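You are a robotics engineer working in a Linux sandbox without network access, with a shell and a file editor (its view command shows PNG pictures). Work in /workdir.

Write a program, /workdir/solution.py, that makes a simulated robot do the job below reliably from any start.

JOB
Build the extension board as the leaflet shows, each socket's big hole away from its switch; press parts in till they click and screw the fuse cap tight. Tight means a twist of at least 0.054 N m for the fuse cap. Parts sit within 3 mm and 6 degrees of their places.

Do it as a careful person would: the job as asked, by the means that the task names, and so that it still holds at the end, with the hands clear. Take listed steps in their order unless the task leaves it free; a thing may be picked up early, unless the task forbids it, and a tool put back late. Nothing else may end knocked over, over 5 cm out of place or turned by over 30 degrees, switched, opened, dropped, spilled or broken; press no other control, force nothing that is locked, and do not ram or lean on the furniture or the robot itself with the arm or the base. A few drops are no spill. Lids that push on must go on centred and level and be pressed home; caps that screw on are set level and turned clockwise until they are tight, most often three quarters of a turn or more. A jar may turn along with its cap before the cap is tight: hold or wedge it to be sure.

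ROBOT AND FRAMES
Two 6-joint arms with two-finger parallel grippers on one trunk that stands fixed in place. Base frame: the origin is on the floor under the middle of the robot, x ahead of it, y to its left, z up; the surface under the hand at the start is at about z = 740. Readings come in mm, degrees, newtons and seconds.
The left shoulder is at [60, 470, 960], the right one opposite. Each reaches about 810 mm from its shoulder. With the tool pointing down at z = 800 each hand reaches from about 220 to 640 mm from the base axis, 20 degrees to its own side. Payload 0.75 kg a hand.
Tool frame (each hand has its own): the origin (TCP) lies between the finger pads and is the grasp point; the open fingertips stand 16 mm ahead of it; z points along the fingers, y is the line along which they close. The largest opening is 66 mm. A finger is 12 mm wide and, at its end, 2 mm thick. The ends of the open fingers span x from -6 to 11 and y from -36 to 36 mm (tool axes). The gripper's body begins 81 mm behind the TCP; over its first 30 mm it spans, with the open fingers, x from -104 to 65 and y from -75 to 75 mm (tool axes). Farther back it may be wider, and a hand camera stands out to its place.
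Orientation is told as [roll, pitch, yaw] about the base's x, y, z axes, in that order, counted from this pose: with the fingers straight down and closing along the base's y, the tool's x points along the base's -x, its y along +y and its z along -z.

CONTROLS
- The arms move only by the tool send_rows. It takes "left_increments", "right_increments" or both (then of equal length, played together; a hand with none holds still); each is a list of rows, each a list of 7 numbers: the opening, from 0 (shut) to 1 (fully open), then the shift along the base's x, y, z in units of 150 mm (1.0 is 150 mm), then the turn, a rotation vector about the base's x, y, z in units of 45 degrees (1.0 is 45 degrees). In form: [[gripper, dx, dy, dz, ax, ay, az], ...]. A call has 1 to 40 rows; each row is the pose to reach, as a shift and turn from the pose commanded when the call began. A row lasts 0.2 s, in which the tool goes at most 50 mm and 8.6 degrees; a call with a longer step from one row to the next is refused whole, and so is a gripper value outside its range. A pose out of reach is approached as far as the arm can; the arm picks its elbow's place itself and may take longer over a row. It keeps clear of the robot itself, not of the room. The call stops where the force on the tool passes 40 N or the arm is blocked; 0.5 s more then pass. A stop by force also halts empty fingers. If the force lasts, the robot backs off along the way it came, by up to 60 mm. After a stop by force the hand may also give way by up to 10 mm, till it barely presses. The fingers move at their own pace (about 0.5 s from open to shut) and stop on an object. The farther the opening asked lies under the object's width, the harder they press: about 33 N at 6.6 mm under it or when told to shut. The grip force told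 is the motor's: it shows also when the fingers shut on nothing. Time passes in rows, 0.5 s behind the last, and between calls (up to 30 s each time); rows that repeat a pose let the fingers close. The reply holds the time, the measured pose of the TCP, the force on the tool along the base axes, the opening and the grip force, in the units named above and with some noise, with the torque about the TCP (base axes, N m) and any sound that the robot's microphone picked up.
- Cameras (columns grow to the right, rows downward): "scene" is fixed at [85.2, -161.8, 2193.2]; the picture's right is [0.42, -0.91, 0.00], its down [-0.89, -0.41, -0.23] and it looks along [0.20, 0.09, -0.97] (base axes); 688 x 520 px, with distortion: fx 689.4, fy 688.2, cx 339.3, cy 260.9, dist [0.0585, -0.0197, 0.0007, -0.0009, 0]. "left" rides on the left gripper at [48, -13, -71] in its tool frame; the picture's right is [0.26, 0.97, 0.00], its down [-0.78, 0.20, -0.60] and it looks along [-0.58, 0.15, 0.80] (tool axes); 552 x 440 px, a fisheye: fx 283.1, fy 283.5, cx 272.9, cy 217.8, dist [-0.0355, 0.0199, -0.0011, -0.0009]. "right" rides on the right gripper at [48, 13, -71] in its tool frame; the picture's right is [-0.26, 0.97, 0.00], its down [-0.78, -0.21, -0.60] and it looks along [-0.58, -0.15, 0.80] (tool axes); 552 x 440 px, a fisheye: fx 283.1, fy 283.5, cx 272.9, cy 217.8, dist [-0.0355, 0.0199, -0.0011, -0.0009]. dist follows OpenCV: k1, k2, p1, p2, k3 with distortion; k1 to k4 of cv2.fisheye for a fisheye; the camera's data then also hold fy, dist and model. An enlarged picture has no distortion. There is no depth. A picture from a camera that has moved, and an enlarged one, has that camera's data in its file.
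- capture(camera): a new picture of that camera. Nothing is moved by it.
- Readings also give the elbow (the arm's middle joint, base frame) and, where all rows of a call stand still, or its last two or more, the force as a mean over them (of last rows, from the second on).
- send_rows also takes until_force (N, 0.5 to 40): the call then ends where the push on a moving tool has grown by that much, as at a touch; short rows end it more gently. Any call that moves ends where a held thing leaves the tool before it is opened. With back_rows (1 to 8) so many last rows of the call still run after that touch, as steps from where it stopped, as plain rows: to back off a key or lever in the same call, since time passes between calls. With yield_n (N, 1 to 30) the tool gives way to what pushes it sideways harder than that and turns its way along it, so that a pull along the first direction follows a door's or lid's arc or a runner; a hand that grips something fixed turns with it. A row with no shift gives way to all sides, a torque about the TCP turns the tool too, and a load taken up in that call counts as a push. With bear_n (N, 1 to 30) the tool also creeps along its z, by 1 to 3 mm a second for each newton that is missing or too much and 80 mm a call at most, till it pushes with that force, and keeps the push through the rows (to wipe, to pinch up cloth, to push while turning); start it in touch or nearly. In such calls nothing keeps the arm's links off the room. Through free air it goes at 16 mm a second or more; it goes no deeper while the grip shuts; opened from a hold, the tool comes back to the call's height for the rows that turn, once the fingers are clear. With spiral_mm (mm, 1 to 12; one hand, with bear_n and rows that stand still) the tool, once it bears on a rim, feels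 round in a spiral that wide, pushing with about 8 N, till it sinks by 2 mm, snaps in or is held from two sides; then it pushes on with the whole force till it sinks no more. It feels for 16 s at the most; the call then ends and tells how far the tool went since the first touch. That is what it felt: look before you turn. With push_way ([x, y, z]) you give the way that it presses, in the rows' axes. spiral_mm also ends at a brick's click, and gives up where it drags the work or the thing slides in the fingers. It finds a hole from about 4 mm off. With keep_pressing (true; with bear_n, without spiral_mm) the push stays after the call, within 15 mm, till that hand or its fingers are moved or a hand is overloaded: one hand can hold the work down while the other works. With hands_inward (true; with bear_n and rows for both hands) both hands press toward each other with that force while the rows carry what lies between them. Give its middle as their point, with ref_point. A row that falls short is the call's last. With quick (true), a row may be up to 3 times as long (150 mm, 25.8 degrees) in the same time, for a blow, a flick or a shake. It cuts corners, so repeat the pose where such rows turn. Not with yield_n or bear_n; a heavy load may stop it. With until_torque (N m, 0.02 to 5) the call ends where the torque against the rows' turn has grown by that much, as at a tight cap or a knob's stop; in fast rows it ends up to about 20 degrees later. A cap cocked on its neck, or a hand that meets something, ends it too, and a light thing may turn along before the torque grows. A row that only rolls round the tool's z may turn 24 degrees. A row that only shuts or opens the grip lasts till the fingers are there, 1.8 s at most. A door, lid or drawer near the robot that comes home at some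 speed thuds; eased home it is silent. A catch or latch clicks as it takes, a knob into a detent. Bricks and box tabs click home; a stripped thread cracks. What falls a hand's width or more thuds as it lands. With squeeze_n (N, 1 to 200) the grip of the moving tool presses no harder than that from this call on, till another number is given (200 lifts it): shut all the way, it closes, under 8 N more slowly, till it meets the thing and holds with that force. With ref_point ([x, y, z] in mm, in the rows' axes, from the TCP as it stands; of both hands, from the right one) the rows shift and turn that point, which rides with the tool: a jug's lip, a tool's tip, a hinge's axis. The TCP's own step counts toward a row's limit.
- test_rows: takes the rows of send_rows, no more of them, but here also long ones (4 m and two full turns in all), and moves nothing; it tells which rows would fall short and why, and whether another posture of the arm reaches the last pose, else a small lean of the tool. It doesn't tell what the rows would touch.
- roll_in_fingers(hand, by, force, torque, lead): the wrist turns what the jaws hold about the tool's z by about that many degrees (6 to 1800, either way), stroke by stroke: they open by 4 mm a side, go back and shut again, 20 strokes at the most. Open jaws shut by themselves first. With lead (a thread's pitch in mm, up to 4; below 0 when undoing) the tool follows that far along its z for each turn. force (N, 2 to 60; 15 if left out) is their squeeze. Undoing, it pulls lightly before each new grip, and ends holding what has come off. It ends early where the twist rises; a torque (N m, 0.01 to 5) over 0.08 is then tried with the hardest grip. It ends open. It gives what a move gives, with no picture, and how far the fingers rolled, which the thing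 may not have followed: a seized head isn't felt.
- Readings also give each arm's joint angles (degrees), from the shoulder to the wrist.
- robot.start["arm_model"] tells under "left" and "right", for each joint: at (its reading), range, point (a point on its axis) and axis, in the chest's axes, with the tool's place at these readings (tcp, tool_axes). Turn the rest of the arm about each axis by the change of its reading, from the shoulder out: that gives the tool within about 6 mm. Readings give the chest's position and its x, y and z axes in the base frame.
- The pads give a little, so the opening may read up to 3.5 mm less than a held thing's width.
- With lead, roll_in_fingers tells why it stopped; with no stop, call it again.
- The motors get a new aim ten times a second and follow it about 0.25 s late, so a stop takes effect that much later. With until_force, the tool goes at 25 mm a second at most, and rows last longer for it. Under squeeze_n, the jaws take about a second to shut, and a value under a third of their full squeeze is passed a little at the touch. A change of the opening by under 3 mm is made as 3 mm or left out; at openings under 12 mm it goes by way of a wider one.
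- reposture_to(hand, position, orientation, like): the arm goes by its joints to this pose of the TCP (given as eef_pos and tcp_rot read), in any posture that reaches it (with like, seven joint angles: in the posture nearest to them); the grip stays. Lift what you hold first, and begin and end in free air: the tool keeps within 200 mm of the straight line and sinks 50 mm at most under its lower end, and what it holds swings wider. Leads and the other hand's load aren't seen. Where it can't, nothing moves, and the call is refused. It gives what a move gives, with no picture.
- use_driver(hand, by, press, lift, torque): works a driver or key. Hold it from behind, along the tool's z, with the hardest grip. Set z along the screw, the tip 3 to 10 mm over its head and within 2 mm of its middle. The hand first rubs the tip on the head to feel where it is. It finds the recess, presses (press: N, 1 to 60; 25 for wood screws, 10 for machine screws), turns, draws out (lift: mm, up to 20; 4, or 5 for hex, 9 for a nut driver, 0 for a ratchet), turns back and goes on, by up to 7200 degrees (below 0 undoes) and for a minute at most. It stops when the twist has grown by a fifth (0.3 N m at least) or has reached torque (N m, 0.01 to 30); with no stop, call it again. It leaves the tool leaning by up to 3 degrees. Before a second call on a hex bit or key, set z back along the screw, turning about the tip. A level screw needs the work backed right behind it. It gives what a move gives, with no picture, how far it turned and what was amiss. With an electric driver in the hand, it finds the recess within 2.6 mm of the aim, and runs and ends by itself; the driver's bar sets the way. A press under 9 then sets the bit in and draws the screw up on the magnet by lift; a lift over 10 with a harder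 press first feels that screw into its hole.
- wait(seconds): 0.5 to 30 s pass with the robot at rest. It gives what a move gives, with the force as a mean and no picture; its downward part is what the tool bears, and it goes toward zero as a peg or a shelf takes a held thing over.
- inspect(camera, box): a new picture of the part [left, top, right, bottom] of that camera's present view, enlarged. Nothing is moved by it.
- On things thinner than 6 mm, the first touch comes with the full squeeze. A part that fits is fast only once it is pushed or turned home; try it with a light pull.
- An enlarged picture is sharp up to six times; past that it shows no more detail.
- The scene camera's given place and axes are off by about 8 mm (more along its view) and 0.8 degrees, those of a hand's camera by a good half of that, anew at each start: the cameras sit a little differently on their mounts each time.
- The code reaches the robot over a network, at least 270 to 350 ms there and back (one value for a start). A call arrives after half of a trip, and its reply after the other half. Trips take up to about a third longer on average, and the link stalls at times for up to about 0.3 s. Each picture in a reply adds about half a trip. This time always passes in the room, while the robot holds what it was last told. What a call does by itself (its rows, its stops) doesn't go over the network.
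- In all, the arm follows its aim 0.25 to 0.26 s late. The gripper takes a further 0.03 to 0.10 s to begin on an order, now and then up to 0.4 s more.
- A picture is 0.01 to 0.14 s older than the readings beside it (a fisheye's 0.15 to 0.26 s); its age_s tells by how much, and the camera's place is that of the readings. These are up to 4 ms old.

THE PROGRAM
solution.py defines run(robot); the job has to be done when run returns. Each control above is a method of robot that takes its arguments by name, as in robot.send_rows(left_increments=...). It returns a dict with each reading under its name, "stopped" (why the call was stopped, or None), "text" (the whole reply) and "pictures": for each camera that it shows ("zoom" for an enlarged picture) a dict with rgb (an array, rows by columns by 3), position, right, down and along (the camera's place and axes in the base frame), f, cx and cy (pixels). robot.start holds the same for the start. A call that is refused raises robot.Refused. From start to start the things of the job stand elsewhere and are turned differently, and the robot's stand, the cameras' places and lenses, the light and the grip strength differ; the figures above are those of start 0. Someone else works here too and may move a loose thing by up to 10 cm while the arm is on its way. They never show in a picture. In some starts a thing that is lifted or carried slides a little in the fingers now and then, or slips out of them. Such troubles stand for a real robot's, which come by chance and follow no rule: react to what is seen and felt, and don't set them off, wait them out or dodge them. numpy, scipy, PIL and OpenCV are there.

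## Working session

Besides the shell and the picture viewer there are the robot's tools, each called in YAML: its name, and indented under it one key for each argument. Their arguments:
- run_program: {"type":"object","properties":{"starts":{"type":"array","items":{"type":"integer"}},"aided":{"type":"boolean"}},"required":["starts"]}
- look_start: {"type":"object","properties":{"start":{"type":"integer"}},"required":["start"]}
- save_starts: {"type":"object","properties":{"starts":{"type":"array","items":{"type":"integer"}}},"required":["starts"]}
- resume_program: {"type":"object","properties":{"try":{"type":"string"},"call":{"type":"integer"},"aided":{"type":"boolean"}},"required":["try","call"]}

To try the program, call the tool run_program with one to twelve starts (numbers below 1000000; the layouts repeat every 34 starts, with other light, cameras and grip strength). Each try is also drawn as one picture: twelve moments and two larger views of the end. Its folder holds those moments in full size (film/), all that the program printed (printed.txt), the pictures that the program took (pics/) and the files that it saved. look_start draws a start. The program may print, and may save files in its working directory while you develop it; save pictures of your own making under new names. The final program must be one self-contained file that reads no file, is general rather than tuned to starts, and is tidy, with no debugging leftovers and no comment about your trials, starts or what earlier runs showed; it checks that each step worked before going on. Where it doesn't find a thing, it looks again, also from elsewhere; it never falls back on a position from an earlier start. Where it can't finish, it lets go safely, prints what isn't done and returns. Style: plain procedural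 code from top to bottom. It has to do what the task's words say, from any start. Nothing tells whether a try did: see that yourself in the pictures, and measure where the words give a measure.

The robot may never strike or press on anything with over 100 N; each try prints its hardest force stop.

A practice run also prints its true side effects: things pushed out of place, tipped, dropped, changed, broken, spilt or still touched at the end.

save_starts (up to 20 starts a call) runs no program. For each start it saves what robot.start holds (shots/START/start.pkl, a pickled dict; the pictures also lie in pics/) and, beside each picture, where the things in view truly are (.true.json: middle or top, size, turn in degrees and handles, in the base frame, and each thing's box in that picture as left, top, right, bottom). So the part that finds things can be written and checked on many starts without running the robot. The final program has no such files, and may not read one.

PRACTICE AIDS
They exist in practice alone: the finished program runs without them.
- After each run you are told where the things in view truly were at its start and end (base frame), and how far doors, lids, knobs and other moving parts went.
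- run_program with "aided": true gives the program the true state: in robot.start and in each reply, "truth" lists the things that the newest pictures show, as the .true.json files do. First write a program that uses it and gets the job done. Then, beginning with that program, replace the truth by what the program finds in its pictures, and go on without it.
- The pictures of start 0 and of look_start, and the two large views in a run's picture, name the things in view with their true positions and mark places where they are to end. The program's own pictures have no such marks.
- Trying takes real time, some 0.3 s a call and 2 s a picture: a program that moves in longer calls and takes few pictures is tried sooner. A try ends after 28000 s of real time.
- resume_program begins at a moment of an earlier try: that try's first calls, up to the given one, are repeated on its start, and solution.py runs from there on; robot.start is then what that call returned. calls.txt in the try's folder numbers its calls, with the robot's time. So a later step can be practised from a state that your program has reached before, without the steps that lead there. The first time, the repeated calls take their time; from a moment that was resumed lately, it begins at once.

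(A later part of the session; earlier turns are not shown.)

```bash
cd /workdir && cat src/20_vision.py src/30_arms.py
```

```text
# ---------------------------------------------------------------- drawing and fitting models

def project(picture, points):
    """Pixels and depths of points in the base frame."""
    X = apply(inv(picture["pose"]), points)
    depth = np.maximum(X[..., 2], 1e-3)
    return picture["f"] * X[..., :2] / depth[..., None] + picture["centre"], X[..., 2]


def clip_near(ring):
    """The part of a polygon (camera frame) that lies in front of the camera."""
    ahead = ring[:, 2] > NEAR
    if ahead.all() or not ahead.any():
        return ring[ahead]
    kept = []
    for a, b in zip(ring, np.roll(ring, -1, 0)):
        if a[2] > NEAR:
            kept.append(a)
        if (a[2] > NEAR) != (b[2] > NEAR):
            kept.append(a + (b - a) * (NEAR - a[2]) / (b[2] - a[2]))
    return np.array(kept)


def draw(picture, things, window):
    """Draws (model, pose) pairs: the inverse depth and the face number of each pixel.

    Also gives the colour, the thing and the surface of each face; face 0 is the background.
    """
    x0, y0, x1, y1 = window
    f, centre = picture["f"], picture["centre"] - (x0, y0)
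    size = np.array([x1 - x0, y1 - y0])
    nearness = np.zeros(size[::-1], np.float32)
    faces = np.zeros(size[::-1], np.int32)
    ray_x, ray_y = ((np.arange(size[k], dtype=np.float32) - np.float32(centre[k])) / np.float32(f)
                    for k in (0, 1))
    colours, owners, surfaces = [COLOURS["table"][None]], [[-1]], [[-1]]
    first = 1
    for number, (model, T) in enumerate(things):
        M = inv(picture["pose"]) @ T
        X = apply(M, model["points"])
        normals = model["normals"] @ M[:3, :3].T
        starts = model["starts"]
        offsets = np.sum(normals * X[starts], 1)
        pixels = f * X[:, :2] / np.maximum(X[:, 2:], NEAR) + centre
        low, high = np.minimum.reduceat(pixels, starts), np.maximum.reduceat(pixels, starts)
        cut = np.minimum.reduceat(X[:, 2], starts) <= NEAR
        shown = (offsets < -0.02) & (np.maximum.reduceat(X[:, 2], starts) > NEAR)
        shown &= cut | ((high > 0).all(1) & (low < size).all(1))
        for k in np.flatnonzero(shown):
            if cut[k]:
                rings = [clip_near(X[ring]) for ring in model["rings"][k]]
                rings = [f * ring[:, :2] / ring[:, 2:] + centre for ring in rings if len(ring)]
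                low[k], high[k] = rings[0].min(0), rings[0].max(0)
            else:
                rings = [pixels[ring] for ring in model["rings"][k]]
            left, top = max(int(low[k, 0]), 0), max(int(low[k, 1]), 0)
            right, bottom = min(int(high[k, 0]) + 2, size[0]), min(int(high[k, 1]) + 2, size[1])
            if right <= left or bottom <= top:
                continue
            mask = np.zeros((bottom - top, right - left), np.uint8)
            cv2.fillPoly(mask, [np.rint((ring - (left, top)) * 16).astype(np.int32) for ring in rings],
                         1, shift=4)
            a, b, c = (normals[k] / offsets[k]).astype(np.float32)
            plane = (a * ray_x[left:right] + c) + (b * ray_y[top:bottom, None])
            np.minimum(plane, np.float32(1 / max(X[model["rings"][k][0], 2].min(), NEAR)), out=plane)
            front = mask.view(bool) & (plane > nearness[top:bottom, left:right])
            np.copyto(nearness[top:bottom, left:right], plane, where=front)
            np.copyto(faces[top:bottom, left:right], first + k, where=front)
        light = 0.47 + 0.53 * np.maximum(model["normals"] @ T[2, :3], -0.3)
        colours.append(model["colours"] * light[:, None])
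        owners.append(np.full(len(starts), number))
        surfaces.append(model["surfaces"] + first)
        first += len(starts)
    return nearness, faces, np.vstack(colours), np.concatenate(owners), np.concatenate(surfaces)


def model_edges(picture, model, T, others=(), margin=0, count=500):
    """Points on the edges of a model that the picture should show, given what hides them.

    Gives the points (model frame), the edges' normals in the picture and the colours on the
    side that each normal points away from and toward.
    """
    height, width = picture["rgb"].shape[:2]
    pixels, depth = project(picture, apply(T, model["points"]))
    low, high = np.array([-margin, -margin]), np.array([width + margin, height + margin])
    if depth.min() > NEAR:
        low, high = np.maximum(low, pixels.min(0) - 8), np.minimum(high, pixels.max(0) + 8)
    if (high - low < 12).any() or depth.max() < NEAR:
        return None
    window = (*low.astype(int), *high.astype(int))
    nearness, faces, colours, owners, surfaces = draw(picture, [(model, T), *others], window)
    surface = surfaces[faces]
    border = np.zeros(surface.shape, bool)
    border[:, :-1] = surface[:, 1:] != surface[:, :-1]
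    across = np.zeros(surface.shape, bool)
    across[:-1] = surface[1:] != surface[:-1]
    border |= across
    border[:5], border[-5:], border[:, :5], border[:, -5:] = False, False, False, False
    v, u = np.nonzero(border)
    v2, u2 = v + across[v, u], u + ~across[v, u]
    second = nearness[v2, u2] > nearness[v, u]
    v, v2, u, u2 = (np.where(second, b, a) for a, b in ((v, v2), (v2, v), (u, u2), (u2, u)))
    own = np.flatnonzero(owners[faces[v, u]] == 0)
    rng = np.random.default_rng(0)
    own = rng.permutation(own)[:4 * count]
    if len(own) < 10:
        return None
    v, u, v2, u2 = v[own], u[own], v2[own], u2[own]
    dy, dx = (grid.ravel() for grid in np.mgrid[-4:5, -4:5])
    weights = np.exp(-(dx ** 2 + dy ** 2) / 10.0)
    patch = surface[v[:, None] + dy.clip(-3, 3), u[:, None] + dx.clip(-3, 3)]
    inner, outer = patch == surface[v, u][:, None], patch == surface[v2, u2][:, None]
    normals = ((outer * 1.0 - inner) * weights) @ np.c_[dx, dy]
    length = np.linalg.norm(normals, axis=1)
    normals /= length[:, None] + 1e-9
    sides = []
    for way in (-2, 2):
        sides.append(faces[np.rint(v + way * normals[:, 1]).astype(int),
                           np.rint(u + way * normals[:, 0]).astype(int)])
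    inside, outside = colours[sides[0]], colours[sides[1]]
    contrast = np.linalg.norm(outside - inside, axis=1) / np.linalg.norm(outside + inside + 30, axis=1)
    keep = np.flatnonzero((length > 12) & (contrast > 0.07))
    if len(keep) < 10:
        return None
    direction = (heading(normals[keep]) // 20 % 9).astype(int)
    keep = keep[np.argsort(rng.random(len(keep)) * np.bincount(direction)[direction] ** 0.6)[:count]]
    rays = np.c_[(np.c_[u, v] + window[:2] - picture["centre"]) / picture["f"], np.ones(len(u))]
    points = apply(inv(T) @ picture["pose"], rays[keep] / nearness[v, u][keep, None])
    return {"points": points, "normals": normals[keep], "inside": inside[keep], "outside": outside[keep]}


def sample(image, pixels):
    pixels = pixels.astype(np.float32)
    return cv2.remap(image, pixels[..., 0], pixels[..., 1], cv2.INTER_LINEAR,
                     borderMode=cv2.BORDER_REPLICATE)


def edge_strength(before, after, edges):
    """How much a step from one colour to another is like the expected one, from 0 to 1."""
    expected = (edges["outside"] - edges["inside"]) @ OPPONENT
    expected /= np.linalg.norm(expected, axis=1, keepdims=True)
    step = (after - before) @ OPPONENT
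    along = np.maximum(np.einsum("nkc,nc->nk", step, expected.astype(np.float32)), 0)
    size = np.linalg.norm(step, axis=2) + 1e-3
    relative = along * (along / size) ** 2 / ((before + after).mean(2) + 40)
    return relative / (relative + 0.06), along


def find_edges(picture, edges, pixels, reach):
    """The best matching edge along each normal: its offset in pixels and its strength."""
    steps = np.arange(-reach - 2, reach + 3)
    profile = sample(picture["smooth"], pixels[:, None] + edges["normals"][:, None] * steps[:, None])
    strength, slope = edge_strength(profile[:, :-2], profile[:, 2:], edges)
    peak = (slope[:, 1:-1] >= slope[:, :-2]) & (slope[:, 1:-1] > slope[:, 2:])
    merit = strength[:, 1:-1] * peak * np.exp(-0.7 * (steps[2:-2] / reach) ** 2)
    best = merit.argmax(1)
    rows = np.arange(len(best))
    a, b, c = (slope[rows, best + k] for k in range(3))
    offset = best - reach + 0.5 * (a - c) / np.minimum(a - 2 * b + c, -1e-6)
    height, width = picture["rgb"].shape[:2]
    seen = ((pixels > 3) & (pixels < (width - 4, height - 4))).all(1)
    found = seen & (merit[rows, best] > 0.1)
    return np.where(found, offset, 99.0), np.where(found, strength[rows, best + 1], 0.0), seen


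def pixel_motion(picture, T, points):
    """Pixels of model points, and how they move with a twist of the model."""
    arms = points @ T[:3, :3].T
    pixels, depth = project(picture, arms + T[:3, 3])
    axes = picture["pose"][:3, :3].T
    slopes = (pixels - picture["centre"]) / picture["f"]
    by_shift = (axes[:2] - slopes[:, :, None] * axes[2]) * (picture["f"] / depth)[:, None, None]
    return pixels, np.concatenate([by_shift, np.cross(arms[:, None], by_shift) * DEG], 2)


def refine(picture, model, T, prior, covariance, others=(), reaches=(12, 6, 3)):
    """Moves a model onto its edges in the picture; the prior holds what they leave open."""
    stiffness = np.linalg.inv(covariance)
    for reach in reaches:
        edges = model_edges(picture, model, T, others)
        if edges is None:
            return None
        for cutoff in np.geomspace(reach + 1, reach / 2 + 0.5, 5):
            pixels, motion = pixel_motion(picture, T, edges["points"])
            offset, strength, seen = find_edges(picture, edges, pixels, reach)
            J = np.einsum("nk,nkj->nj", edges["normals"], motion)
            weight = strength * np.maximum(1 - (offset / cutoff) ** 2, 0) ** 2
            weight *= min(1, 60 / len(weight)) / ((0.2 * reach) ** 2 + 0.01 * (J[:, :3] ** 2).sum(1))
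            information = J.T @ (J * weight[:, None]) + stiffness
            T = nudged(T, np.linalg.solve(information, J.T @ (weight * offset)
                                          + stiffness @ twist_to(T, prior)))
    pixels, depth = project(picture, apply(T, edges["points"]))
    offset, strength, seen = find_edges(picture, edges, pixels, 3)
    matched = (np.abs(offset) < np.hypot(1.4, 0.18 * picture["f"] / depth)) * np.minimum(strength / 0.35, 1)
    return {"pose": T, "covariance": np.linalg.inv(information),
            "score": matched.sum() / max(seen.sum(), 10), "edges": edges, "matched": matched}


def rough_poses(picture, model, prior, covariance, others=(), count=3):
    """Tries many poses out of the prior's spread and gives the few that match best."""
    edges = model_edges(picture, model, prior, others, margin=40, count=120)
    if edges is None:
        return []
    pixels, motion = pixel_motion(picture, prior, edges["points"])
    J = np.einsum("nk,nkj->nj", edges["normals"], motion)
    root = np.linalg.cholesky(covariance)
    _, sizes, axes = np.linalg.svd(J @ root / np.sqrt(len(J)), full_matrices=False)
    basis = root @ axes.T
    rng = np.random.default_rng(0)
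    blur = float(np.clip(np.prod(np.maximum(sizes[:3], 3)) ** (1 / 3) / 2.5, 2.5, 12))
    tries = rng.normal(size=(2000, 6)) * np.where(sizes > blur, 1.25, 0.5)
    height, width = picture["rgb"].shape[:2]
    for _ in range(3):
        moved = pixels[:, None] + np.einsum("nkj,hj->nhk", motion @ basis, tries)
        side = edges["normals"][:, None] * blur
        strength = edge_strength(sample(picture["smooth"], moved - side),
                                 sample(picture["smooth"], moved + side), edges)[0]
        seen = ((moved > 0) & (moved < (width, height))).all(2)
        merit = np.where(seen, strength, 0.2).mean(0) - 0.003 * (tries ** 2).sum(1)
        ranked = tries[np.argsort(-merit)]
        best = []
        while len(best) < 6 and len(ranked):
            best.append(ranked[0])
            ranked = ranked[np.linalg.norm((ranked - ranked[0]) * sizes, axis=1) > 1.5 * blur]
        jitter = rng.normal(size=(600, 6)) * np.minimum(0.7 * blur / (sizes + 1e-6), 0.7)
        jitter[:len(best)] = 0
        tries = np.resize(best, (600, 6)) + jitter
        blur = max(0.55 * blur, 2.0)
    return [nudged(prior, basis @ z) for z in best[:count]]


def locate(picture, model, prior, covariance, others=(), good=0.8):
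    """The pose of a model in a picture, near the prior; None if it is not in view."""
    fits = []
    for T in rough_poses(picture, model, prior, covariance, others):
        fit = refine(picture, model, T, prior, covariance, others)
        if fit:
            fits.append(fit)
            if fit["score"] > good:
                break
    return max(fits, key=lambda fit: fit["score"], default=None)


# ---------------------------------------------------------------- the arms
# Joint angles are those that the motors read. An arm's calibration turns them into true poses.
# The joints are soft, so a motor's aim has to lead the joint by its friction, sag and load.

SHOULDERS = {"left": np.array([60.0, 470.0, 960.0]), "right": np.array([60.0, -470.0, 960.0])}
UPPER_ARM = np.array([59.55, 0.0, 300.0])
FOREARM, WRIST = 300.0, 199.8
DOWN = np.diag([-1.0, 1.0, -1.0])
LOWEST = np.array([-165.0, -95.0, 22.0, -130.0, 16.0, -166.0])
HIGHEST = np.array([165.0, 66.0, 165.0, 130.0, 119.0, 166.0])
STIFFNESS = np.array([43.0, 265.0, 227.0, 10.0, 37.0, 10.0])
FULL_OPENING = 66.0


def forward(hand, q):
    R = rz(q[..., 0]) @ ry(q[..., 1])
    p = SHOULDERS[hand] + R @ UPPER_ARM
    R = R @ ry(q[..., 2])
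    p = p + R[..., 2] * FOREARM
    R = R @ rz(q[..., 3]) @ ry(q[..., 4]) @ rz(q[..., 5])
    return pose(R, p + R[..., 2] * WRIST)


def backward(hand, T):
    """The joint angles for a pose, with the elbow up; the arm is stretched if it is too far."""
    wrist = T[..., :3, 3] - T[..., :3, 2] * WRIST - SHOULDERS[hand]
    upper, crank = np.hypot(UPPER_ARM[0], UPPER_ARM[2]), np.arctan2(UPPER_ARM[0], UPPER_ARM[2])
    cosine = np.clip(((wrist ** 2).sum(-1) - upper ** 2 - FOREARM ** 2) / (2 * upper * FOREARM), -1, 1)
    bend = np.arccos(cosine)
    lean = (np.arctan2(np.hypot(wrist[..., 0], wrist[..., 1]), wrist[..., 2]) - crank
            - np.arctan2(FOREARM * np.sin(bend), upper + FOREARM * cosine))
    q = [heading(wrist), lean / DEG, (bend + crank) / DEG]
    M = ry(-q[1] - q[2]) @ rz(-q[0]) @ T[..., :3, :3]
    return np.stack(q + [heading(M[..., 2]), np.arccos(np.clip(M[..., 2, 2], -1, 1)) / DEG,
                         heading(M[..., 2, :2] * (-1, 1))], -1)


def leeway(q):
    """How far the joint angles lie within their ranges."""
    return np.minimum(q - LOWEST, HIGHEST - q).min(-1)


def true_pose(arm, q):
    return arm["foot"] @ forward(arm["hand"], q + arm["offsets"])


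def tool_pose(arm):
    return true_pose(arm, arm["joints"])


def joints_for(arm, T):
    return backward(arm["hand"], inv(arm["foot"]) @ T) - arm["offsets"]


def lag(q, way):
    """By how much the aims lead the joints while these move this way (-1 to 1 for each)."""
    load = 0.84 * np.sin((q[1] + 11) * DEG) + 0.62 * np.sin((q[1] + q[2]) * DEG)
    load += 0.07 * (ry(q[1] + q[2]) @ rz(q[3]) @ ry(q[4]))[0, 2]
    friction = np.array([0.15, 0.15 + 0.6 * abs(load), 0.36, 0.17, 0.21, 0.1])
    return np.array([0, -0.03 - load, -0.42, 0, 0, 0]) + friction * way


def strain(arm, q, point, force):
    """By how much the aims lead the joints while this point of the tool pushes with a force."""
    local = apply(inv(true_pose(arm, q)), point)
    motion = (apply(true_pose(arm, q + np.eye(6) * 0.01), local[None])[:, 0] - point) / (10 * DEG)
    return motion @ force / STIFFNESS / DEG


def given_pose(picture):
    axes = np.array([picture["right"], picture["down"], picture["along"]]).T
    return pose(Rotation.from_matrix(axes).as_matrix(), picture["position"])


def read_pose(reply, hand):
    roll, pitch, yaw = reply[hand + "_tcp_rot"]
    return pose(rz(yaw) @ ry(pitch) @ rx(roll) @ DOWN, reply[hand + "_eef_pos"])


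def take_readings(world, reply):
    for hand, arm in world["arms"].items():
        arm["joints"] = backward(hand, read_pose(reply, hand))
        arm["opening"] = reply[hand + "_opening"]
        arm["force"] = np.array(reply[hand + "_wrist_force"])
    return reply


def new_arm(start, hand):
    lens = start["pictures"][hand]
    return {"hand": hand, "offsets": np.zeros(6), "foot": np.eye(4), "lens error": np.eye(4), "lens": lens,
            "camera": inv(read_pose(start, hand)) @ given_pose(lens),
            "aim": None, "target": None, "way": np.zeros(6), "bias": np.zeros(6), "grip": FULL_OPENING, "held": None}


def reposture(world, arm, q):
    """Goes to joint angles through free air. Afterwards the commanded pose is known again."""
    T = forward(arm["hand"], q)
    sign = -1 if arm["hand"] == "left" else 1
    reply = world["robot"].reposture_to(
        hand=arm["hand"], position=T[:3, 3].tolist(),
        orientation=Rotation.from_matrix(T[:3, :3] @ DOWN).as_euler("xyz", degrees=True).tolist(),
        like=[float(angle) for angle in (sign * q[0], q[1], 0, q[2], sign * q[3], q[4], sign * q[5])])
    arm["aim"] = arm["target"] = q
    return take_readings(world, reply)


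def play(world, arm, aims, **options):
    """Sends the motors through these aims, one to a row or more where the step is long."""
    hand = arm["hand"]
    path = [arm["aim"]]
    for q in aims:
        count = 1
        while True:
            steps = np.linspace(path[-1], q, count + 1)
            poses = forward(hand, steps)
            twists = [twist_to(A, B) for A, B in zip(poses, poses[1:])]
            longest = max(max(norm(twist[:3]) / 46, norm(twist[3:]) / 8.2) for twist in twists)
            if longest <= 1:
                break
            count = max(count + 1, int(count * longest))
        path += list(steps[1:])
    text = ""
    for first in range(0, len(path) - 1, 40):
        poses = forward(hand, np.array(path[first:first + 41]))
        rows = [[arm["grip"] / FULL_OPENING, *(twist_to(poses[0], T) / np.repeat((150, 45), 3)).tolist()]
                for T in poses[1:]]
        reply = take_readings(world, world["robot"].send_rows(**{hand + "_increments": rows}, **options))
        arm["aim"] = path[first + len(rows)]
        text += reply["text"]
        if reply["stopped"] or "out of reach" in reply["text"]:
            arm["lost"] = True
            break
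    return {**reply, "text": text}
```

```bash
cd /workdir && cat src/40_looking.py src/45_finding.py src/50_clearance.py
```

```text
# ---------------------------------------------------------------- pictures

def make_picture(rgb, f, centre, T):
    return {"rgb": rgb, "f": f, "centre": np.asarray(centre, float), "pose": T,
            "smooth": cv2.GaussianBlur(rgb.astype(np.float32), (0, 0), 1.0)}


def enlarge(world, camera, lens, points, largest):
    """Enlarged pictures that hold these points (camera frame), each of so many pixels' width at most."""
    points = points[points[:, 2] > NEAR]
    if not len(points):
        return []
    slopes = points[:, :2] / points[:, 2:]
    radius = np.linalg.norm(slopes, axis=1, keepdims=True) + 1e-9
    if camera == "scene":
        slopes = slopes * (1 + lens["dist"][0] * np.minimum(radius, 1) ** 2)
    else:
        slopes = slopes * np.arctan(radius) / radius
    pixels = slopes * lens["f"] + (lens["cx"], lens["cy"])
    size = np.array(lens["rgb"].shape[1::-1])
    low, high = np.maximum(pixels.min(0), 0), np.minimum(pixels.max(0), size)
    if (high - low < 12).any():
        return []
    xs, ys = (np.linspace(a, b - 12, int((b - a) / largest) + 2).astype(int).tolist() for a, b in zip(low, high))
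    zooms = [world["robot"].inspect(camera=camera, box=[x0, y0, x1 + 12, y1 + 12])["pictures"]["zoom"]
             for x0, x1 in zip(xs, xs[1:]) for y0, y1 in zip(ys, ys[1:])]
    return [make_picture(zoom["rgb"], zoom["f"], (zoom["cx"] - 0.5, zoom["cy"] - 0.5), given_pose(zoom))
            for zoom in zooms]


def lens_matrix(picture):
    (cx, cy), f = picture["centre"], picture["f"]
    return np.array([[f, 0, cx], [0, f, cy], [0, 0, 1]]) @ picture["pose"][:3, :3].T


def joined(pictures, view, size):
    """Pictures that were taken from one place, as another view from there of this width and height."""
    total, weight = np.zeros((*size[::-1], 3), np.float32), np.zeros(size[::-1], np.float32)
    for picture in pictures:
        H = lens_matrix(view) @ np.linalg.inv(lens_matrix(picture))
        inner = np.pad(np.ones(np.array(picture["rgb"].shape[:2]) - 4, np.uint8), 2)
        share = cv2.warpPerspective(cv2.distanceTransform(inner, cv2.DIST_L1, 3) ** 2, H, size.tolist())
        total += cv2.warpPerspective(picture["rgb"], H, size.tolist()) * share[..., None]
        weight += share
    view = make_picture((total / (weight[..., None] + 1e-6)).astype(np.uint8), view["f"], view["centre"], view["pose"])
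    return {**view, "covered": weight > 0.5}


def panorama(pictures):
    axes = Rotation.from_matrix([picture["pose"][:3, :3] for picture in pictures]).mean().as_matrix()
    rays = np.vstack([np.linalg.solve(lens_matrix(picture) @ axes, np.c_[
        picture["centre"] + [(1, 0), (-1, 0), (0, 1), (0, -1)] * picture["centre"], np.ones(4)].T).T
                      for picture in pictures])
    slopes = np.clip(rays[:, :2] / rays[:, 2:], -1.3, 1.3)
    f = min(pictures[0]["f"], 1000 / np.ptp(slopes, axis=0).max())
    view = {"f": f, "centre": -slopes.min(0) * f, "pose": pose(axes, pictures[-1]["pose"][:3, 3])}
    return joined(pictures, view, (np.ptp(slopes, axis=0) * f).astype(int))


def hand_picture(world, arm, points, largest=330):
    pictures = enlarge(world, arm["hand"], arm["lens"], apply(inv(tool_pose(arm) @ arm["camera"]), points), largest)
    if not pictures:
        return None
    picture = panorama(pictures) if len(pictures) > 1 else pictures[0]
    read = forward(arm["hand"], arm["joints"])
    creep = picture["pose"][:3, 3] - apply(read, arm["camera"][:3, 3])
    arm["joints"] = backward(arm["hand"], shifted(read, creep))
    picture["mounted"] = inv(forward(arm["hand"], arm["joints"])) @ picture["pose"]
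    picture["pose"] = tool_pose(arm) @ arm["lens error"] @ picture["mounted"]
    return picture


def fingers(arm):
    """The fingers as a thing that hides others."""
    return solid(finger_faces(arm["opening"])), tool_pose(arm)


def surroundings(kind, T, margin):
    low, high = bounds(kind)
    return apply(T, box_corners(low - margin, high + margin))


def box_corners(low, high):
    return np.array([(x, y, z) for x in (low[0], high[0]) for y in (low[1], high[1]) for z in (low[2], high[2])])


def top_view(pictures, low, high):
    """Joins pictures that were taken from one place into a view straight down, a pixel to a mm of table."""
    eye = pictures[0]["pose"][:3, 3]
    view = {"f": eye[2] - TABLE, "centre": (np.array(high) - eye[:2])[::-1],
            "pose": pose(np.array([[0, -1, 0], [-1, 0, 0], [0, 0, -1.0]]), eye)}
    return joined(pictures, view, np.subtract(high, low).astype(int)[::-1])


WORK_LOW, WORK_HIGH = (150, -580), (810, 800)


def scene_tiles(world):
    lens, tiles = world["robot"].start["pictures"]["scene"], []
    xs, ys = np.linspace(WORK_LOW[0], WORK_HIGH[0], 3), np.linspace(WORK_LOW[1], WORK_HIGH[1], 5)
    for x0, x1 in zip(xs, xs[1:]):
        for y0, y1 in zip(ys, ys[1:]):
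            corners = box_corners((x0 - 10, y0 - 10, TABLE), (x1 + 10, y1 + 10, TABLE))
            tiles += enlarge(world, "scene", lens, apply(inv(given_pose(lens)), corners), 1000)
    return tiles


# ---------------------------------------------------------------- finding things on the table

COUNTS = {kind: 4 if kind in ("socket", "switch") else 1 for kind in MODELS if kind != "fuse"}
LEAFLET_WIDTH = 430
ROUND = ("holder", "lamp", "fuse", "cap")
# How each kind can rest: (tilt, turn about its own axis before the tilt), the usual way first.
RESTS = {kind: [(0, 0)] for kind in MODELS} | {kind: [(0, 0), (81.6, 90)] for kind in RAIL_PLACES} | {
    "switch": [(82.9, 0), (0, 0), (81.1, 90), (180, 0)],
    "charger": [(82.9, 0), (0, 0), (81.1, 90), (180, 0)],
    "socket": [(0, 0), (180, 0), (76, 0), (76, 180), (81.1, 90), (81.1, -90)],
    "surge guard": [(0, 0), (90, 0), (90, 90)],
    "holder": [(90, 0), (0, 0)], "lamp": [(90, 0), (0, 0), (180, 0)], "fuse": [(90, 0)], "cap": [(0, 0), (90, 0)]}


def bounds(kind):
    points = MODELS[kind]["points"]
    return points.min(0), points.max(0)


def middle(kind):
    return np.mean(bounds(kind), 0)


def resting(kind, rest):
    """The pose of a part that rests on z = 0, with its middle over the origin."""
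    R = ry(rest[0]) @ rz(rest[1])
    lowest = 0 if kind == "frame" else (MODELS[kind]["points"] @ R[2]).min()
    return pose(R, (*-(R @ middle(kind))[:2], -lowest))


def centre_of(thing):
    return apply(thing["pose"], middle(thing["kind"]))


def tint(rgb):
    """How colours differ from the bare table's, in brightness and in hue."""
    return (np.sqrt(rgb / COLOURS["table"]) - 1).astype(np.float32) @ OPPONENT


def table_spot(view, pixel):
    eye = view["pose"][:3, 3]
    return eye[:2] - (pixel - view["centre"])[..., ::-1] * (eye[2] - TABLE) / view["f"]


def add_contrast(view):
    """Takes the light and the table's own colour out of a top view."""
    small = cv2.resize(view["smooth"], None, fx=1 / 6, fy=1 / 6, interpolation=cv2.INTER_AREA) + 1
    covered = cv2.resize(view["covered"] * 1.0, small.shape[1::-1], interpolation=cv2.INTER_AREA) > 0.99
    table = np.median(small[covered], 0)
    for tolerance in (0.3, 0.15, 0.1, 0.07):
        bare = (covered & (np.linalg.norm(tint(small / table * COLOURS["table"]), axis=2) < tolerance))[..., None]
        table = ((cv2.GaussianBlur(small * bare, (0, 0), 8) + 1e-3 * table)
                 / (cv2.GaussianBlur(np.float32(bare), (0, 0), 8)[..., None] + 1e-3))
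    top = cv2.convexHull(cv2.findNonZero(cv2.erode(np.uint8(bare), np.ones((5, 5)), borderValue=0)))
    view["on table"] = cv2.fillConvexPoly(np.zeros(view["covered"].shape, np.uint8), top * 6 + 3, 1)
    view["on table"] = cv2.dilate(view["on table"], np.ones((13, 13)))
    view["bare"] = cv2.resize(np.uint8(bare), view["rgb"].shape[1::-1], interpolation=cv2.INTER_NEAREST)
    table = cv2.resize(table, view["rgb"].shape[1::-1])
    view["contrast"] = tint(view["smooth"] / table * COLOURS["table"]) * view["covered"][..., None]
    return view


def template(view, kind, T, border):
    """A part's expected contrast, the pixels that count (it and a border), and their window."""
    pixels = project(view, apply(T, MODELS[kind]["points"]))[0]
    window = (*(pixels.min(0) - border - 1).astype(int), *(pixels.max(0) + border + 2).astype(int))
    _, faces, colours, _, _ = draw(view, [(MODELS[kind], T)], window)
    mask = cv2.dilate(np.float32(faces > 0), cv2.getStructuringElement(cv2.MORPH_ELLIPSE, (2 * border + 1,) * 2))
    return cv2.GaussianBlur(tint(colours)[faces], (0, 0), 0.8), mask, window


def crop(image, window):
    x0, y0, x1, y1 = window
    return cv2.warpAffine(image, np.float32([[1, 0, -x0], [0, 1, -y0]]), (int(x1 - x0), int(y1 - y0)),
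                          flags=cv2.INTER_NEAREST)


def likeness(view, kind, T):
    """1 where the view shows just this part in this pose, 0 where it shows bare table."""
    expected, mask, window = template(view, kind, T, 3)
    seen = crop(view["contrast"], window) * mask[..., None]
    return 2 * np.sum(seen * expected) / (np.sum(seen ** 2) + np.sum(expected ** 2))


def candidates(view, kind, rest):
    """Poses at which templates of a part match the view, the best first."""
    size = np.ptp(bounds(kind), axis=0)
    scale = 4 if size[1] > 100 else 3 if size[0] > 100 else 2
    contrast = cv2.resize(view["contrast"], None, fx=1 / scale, fy=1 / scale, interpolation=cv2.INTER_AREA)
    coarse = {"f": view["f"] / scale, "centre": (view["centre"] + 0.5) / scale - 0.5, "pose": view["pose"]}
    energy = (contrast ** 2).sum(2)
    allowed = cv2.resize(view["on table"], energy.shape[::-1], interpolation=cv2.INTER_NEAREST)
    cell = int(coarse["f"] * min(8 / size[2], 0.5))
    yaws = [0] if kind in ROUND and rest[0] % 180 == 0 else np.arange(0, 360, 6 if size[0] > 100 else 15)
    if kind in (*RAIL_PLACES, "surge guard") and rest[0] == 0:
        yaws = yaws[yaws < 180]
    found = []
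    for v in range(0, energy.shape[0], cell):
        for u in range(0, energy.shape[1], cell):
            shape = np.array(energy[v:v + cell, u:u + cell].shape)
            if (energy * allowed)[max(v - 8, 0):v + cell + 8, max(u - 8, 0):u + cell + 8].max() < 0.05:
                continue
            anchor = (u, v) + shape[::-1] // 2
            spot = table_spot(coarse, anchor)
            scores = []
            for yaw in yaws:
                expected, mask, window = template(coarse, kind, at(*spot, TABLE, yaw) @ resting(kind, rest), 2)
                window = np.r_[window[:2] + (np.array((u, v)) - anchor), window[2:] + ((u, v) + shape[::-1] - 1 - anchor)]
                cross = cv2.matchTemplate(crop(contrast, window), expected, cv2.TM_CCORR)
                power = cv2.matchTemplate(crop(energy, window), mask, cv2.TM_CCORR)
                scores.append(2 * cross / (power + np.sum(expected ** 2)))
            best = np.max(scores, 0) * allowed[v:v + cell, u:u + cell]
            for row, column in np.argwhere((best > 0.35) & (best == cv2.dilate(best, np.ones((9, 9))))):
                spot = table_spot(coarse, np.array([u + column, v + row]))
                yaw = yaws[np.argmax([score[row, column] for score in scores])]
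                found.append((best[row, column], at(*spot, TABLE, yaw) @ resting(kind, rest)))
    return [T for _, T in sorted(found, key=lambda match: -match[0])]


def lookalikes(kind, T):
    """This pose and those that look much like it."""
    if kind == "socket":
        return list(T @ pose(rz([0, 90, 180, 270])))
    if kind == "charger" and abs(T[2, 2]) < 0.7:
        body = pose(p=apply(T, (0, 0, 8)))
        return [T, body @ pose(rz(180)) @ inv(body) @ T]
    return [T]


def polished(view, kind, rough):
    """Rough matches fitted to the edges in the view, each with its merit."""
    fits = [refine(view, MODELS[kind], T, T, spread((5, 5, 2), (1, 1, 8)), reaches=(6, 3, 2))
            for T in lookalikes(kind, rough)]
    return [(likeness(view, kind, fit["pose"]) + fit["score"] / 2, fit["pose"]) for fit in fits if fit]


def settled(kind, T, eye):
    """The nearest pose in which a part rests on the table, along the line of sight."""
    rest = min((resting(kind, rest) for rest in RESTS[kind]), key=lambda rest: rest_error(kind, rest, T))
    centre, height = apply(T, middle(kind)), TABLE + apply(rest, middle(kind))[2]
    centre = eye + (centre - eye) * (height - eye[2]) / (centre[2] - eye[2])
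    if kind in ROUND:
        yaw = heading(T[:3, 2]) if abs(rest[2, 2]) < 0.5 else 0
    else:
        yaw = heading((T[:3, :3] @ rest[:3, :3].T)[:, 0])
    return at(*centre[:2], TABLE, yaw) @ rest


def rest_error(kind, rest, T):
    return abs(rest[2, 2] - T[2, 2]) if kind in ROUND else norm(rest[2, :3] - T[2, :3])


def cover_up(view, outline):
    """Blanks what is explained already, so that no other part is found in it."""
    hull = cv2.convexHull(np.rint(outline).astype(np.int32))
    cv2.fillConvexPoly(view["contrast"], hull, (0, 0, 0))
    cv2.polylines(view["contrast"], [hull], True, (0, 0, 0), 3)


def silhouette(view, thing):
    return project(view, apply(thing["pose"], MODELS[thing["kind"]]["points"]))[0]


def find_leaflet(view):
    """The middle of the leaflet's foot, with x pointing behind it: the nearest long edge with light behind."""
    light = cv2.blur(view["contrast"][..., 0], (5, 1))
    edge = np.float32(np.roll(light, 2, 0) - np.roll(light, -2, 0) > 0.06)
    lines = []
    for yaw in np.arange(-20, 20, 0.5):
        x, y = np.mgrid[540:820, -500:800]
        spots = apply(at(0, 0, TABLE, yaw), np.stack([x, y, 0 * x], -1))
        cover = cv2.blur(cv2.remap(edge, project(view, spots)[0].astype(np.float32), None, cv2.INTER_NEAREST),
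                         (LEAFLET_WIDTH, 1), borderType=cv2.BORDER_CONSTANT)
        lines += [(cover[k].max(), at(0, 0, TABLE, yaw) @ at(x[k, 0], y[0, cover[k].argmax()], 0))
                  for k in np.argsort(-cover.max(1))[:12]]
    best = max(cover for cover, _ in lines)
    foot = min((foot for cover, foot in lines if cover > 0.92 * best), key=lambda foot: foot[0, 3])
    outline = project(view, apply(foot, level(rectangle(400, LEAFLET_WIDTH, 205), 0)))[0]
    cv2.fillConvexPoly(view["on table"], np.rint(outline).astype(np.int32), 0)
    return foot if best > 0.5 else None


def find_things(view, wanted, rests=1):
    """Finds up to so many of each kind: the large kinds first, then the small ones by their likeness."""
    found = []
    large = [kind for kind in ("shell", "cover", "frame", "block", *RAIL_PLACES, "socket") if kind in wanted]
    small = [kind for kind in wanted if kind not in (*large, "charger")]
    for kinds in [[kind] for kind in large] + [small] + [["charger"]] * ("charger" in wanted):
        matches = []
        for kind in kinds:
            for rest in RESTS[kind][:rests]:
                tried = []
                for T in candidates(view, kind, rest):
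                    if len(tried) < wanted[kind] + 2 + 6 * (kind == "charger") and all(
                            norm(T[:3, 3] - other) > 20 for other in tried):
                        tried.append(T[:3, 3])
                        matches += [(*match, kind) for match in polished(view, kind, T)]
        for merit, T, kind in sorted(matches, key=lambda match: -match[0]):
            if (merit > 0.9 and sum(thing["kind"] == kind for thing in found) < wanted[kind]
                    and likeness(view, kind, T) > 0.5):
                found.append({"kind": kind, "pose": settled(kind, T, view["pose"][:3, 3]), "state": "loose",
                              "merit": merit})
                cover_up(view, silhouette(view, found[-1]))
    return found


# ---------------------------------------------------------------- keeping clear of things
# The room is a map of heights with cells of 1 mm. What clears it stays clear when raised.

MAP_LOW, MAP_SIZE = np.array([100, -720]), np.array([820, 1600])
MARGINS = (2, 5, 10)
OVERHEAD = {"f": 1e6, "centre": np.zeros(2),
            "pose": pose(np.array([[0, 1, 0], [1, 0, 0], [0, 0, -1.0]]), (*MAP_LOW, TABLE + 1e6))}


def frame_points(x0, x1, y0, y1, z, spacing):
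    """Points along the sides of a level rectangle."""
    corners = level(rectangle(x1 - x0, y1 - y0, (x0 + x1) / 2, (y0 + y1) / 2), z)
    return np.vstack([np.linspace(a, b, int(norm(b - a) / spacing) + 1, endpoint=False)
                      for a, b in zip(corners, np.roll(corners, 1, 0))])


def finger_points(heights, spacing):
    """Points on both fingers when they are shut."""
    half = np.vstack([frame_points(*(np.interp(-z, -FINGER[:, 0], FINGER[:, k]) for k in (1, 2, 3, 4)), z, spacing)
                      for z in heights]) + (0, 0.01, 0)
    return np.vstack([half, half * (1, -1, 1)])


TIP_POINTS = finger_points((16, 12, 8, 3, -3, -9, -14), 7)
ROOT_POINTS = finger_points((-24, -35, -50, -65), 20)
BODY_POINTS = np.vstack([frame_points(*section, 18) for section in (
    (-35, 30, -75, 75, -81), (-35, 30, -75, 75, -115), (30, 66, -34, 34, -70), (30, 66, -34, 34, -97),
    (-104, -70, -23, 23, -88), (-117, -70, -23, 23, -108), (-110, -60, -23, 23, -135),
    (-40, 40, -40, 40, -160), (-40, 40, -45, 45, -210))])


def opened(points, opening):
    return points + np.sign(points[:, 1:2]) * (0, opening / 2, 0)


def room_heights(world):
    """The table, the robot's stand, the wall and the leaflet."""
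    x, y = np.ogrid[:MAP_SIZE[0], :MAP_SIZE[1]]
    x, y = x + MAP_LOW[0], y + MAP_LOW[1]
    heights = np.full(MAP_SIZE, TABLE, np.float32)
    stand = np.mean([apply(arm["foot"], SHOULDERS[hand]) for hand, arm in world["arms"].items()], 0)
    heights[(x < stand[0] + 118) & (np.abs(y - stand[1]) < 620)] = 834
    heights[np.hypot(x - stand[0], np.abs(y - stand[1]) - 470) < 115] = 940
    foot = world["leaflet"]
    behind, along = ((x - foot[0, 3]) * foot[0, k] + (y - foot[1, 3]) * foot[1, k] for k in (0, 1))
    sheet = (behind > -6) & (np.abs(along) < LEAFLET_WIDTH / 2 + 15)
    heights[sheet] = TABLE + np.minimum((behind[sheet] + 10) / np.tan(27 * DEG), 280)
    heights[:, y[0] > world["wall"]] = 2000
    return heights


def relief(world, without=()):
    """The heights of the room and its things, grown sideways by each of the margins."""
    things = [(MODELS[thing["kind"]], thing["pose"]) for thing in world["things"]
              if thing["pose"] is not None and not any(thing is other for other in without)]
    nearness = draw(OVERHEAD, things, (0, 0, *MAP_SIZE[::-1]))[0].astype(float)
    heights = np.maximum(world["room"], TABLE + 1e6 - 1 / np.maximum(nearness, 1e-9)).astype(np.float32)
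    maps = []
    for step in np.diff((0, *MARGINS)):
        heights = cv2.dilate(heights, cv2.getStructuringElement(cv2.MORPH_ELLIPSE, (2 * int(step) + 1,) * 2))
        maps.append(heights)
    return maps


def clearances(maps, poses, points):
    """For each map and each pose, how high the lowest of these points stays above the map."""
    gaps = np.zeros((len(maps), len(poses)), np.float32)
    points = points.T.astype(np.float32)
    for first in range(0, len(poses), 2000):
        T = poses[first:first + 2000].astype(np.float32)
        x, y, z = (T[:, k, :3] @ points + T[:, k, 3:] for k in range(3))
        cells = (np.clip((x + np.float32(0.5 - MAP_LOW[0])).astype(np.int32), 0, MAP_SIZE[0] - 1) * MAP_SIZE[1]
                 + np.clip((y + np.float32(0.5 - MAP_LOW[1])).astype(np.int32), 0, MAP_SIZE[1] - 1))
        for k, heights in enumerate(maps):
            gaps[k, first:first + 2000] = (z - heights.take(cells)).min(1)
    return gaps


def near_stand(arm, q, points):
    """True where the robot, by its own reckoning, would not let these points come so near to its stand."""
    X = apply(forward(arm["hand"], q), points)
    return ((X[..., 0] < 183) & (X[..., 2] < 840)).any(-1)


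def hand_points(arm):
    """Points on the whole hand and on what it holds."""
    points = [opened(TIP_POINTS, arm["opening"]), opened(ROOT_POINTS, arm["opening"]), BODY_POINTS]
    if arm["held"]:
        low, high = bounds(arm["held"]["kind"])
        points += [apply(arm["in hand"], frame_points(low[0], high[0], low[1], high[1], z, 12))
                   for z in (low[2], high[2])]
    return np.vstack(points)
```

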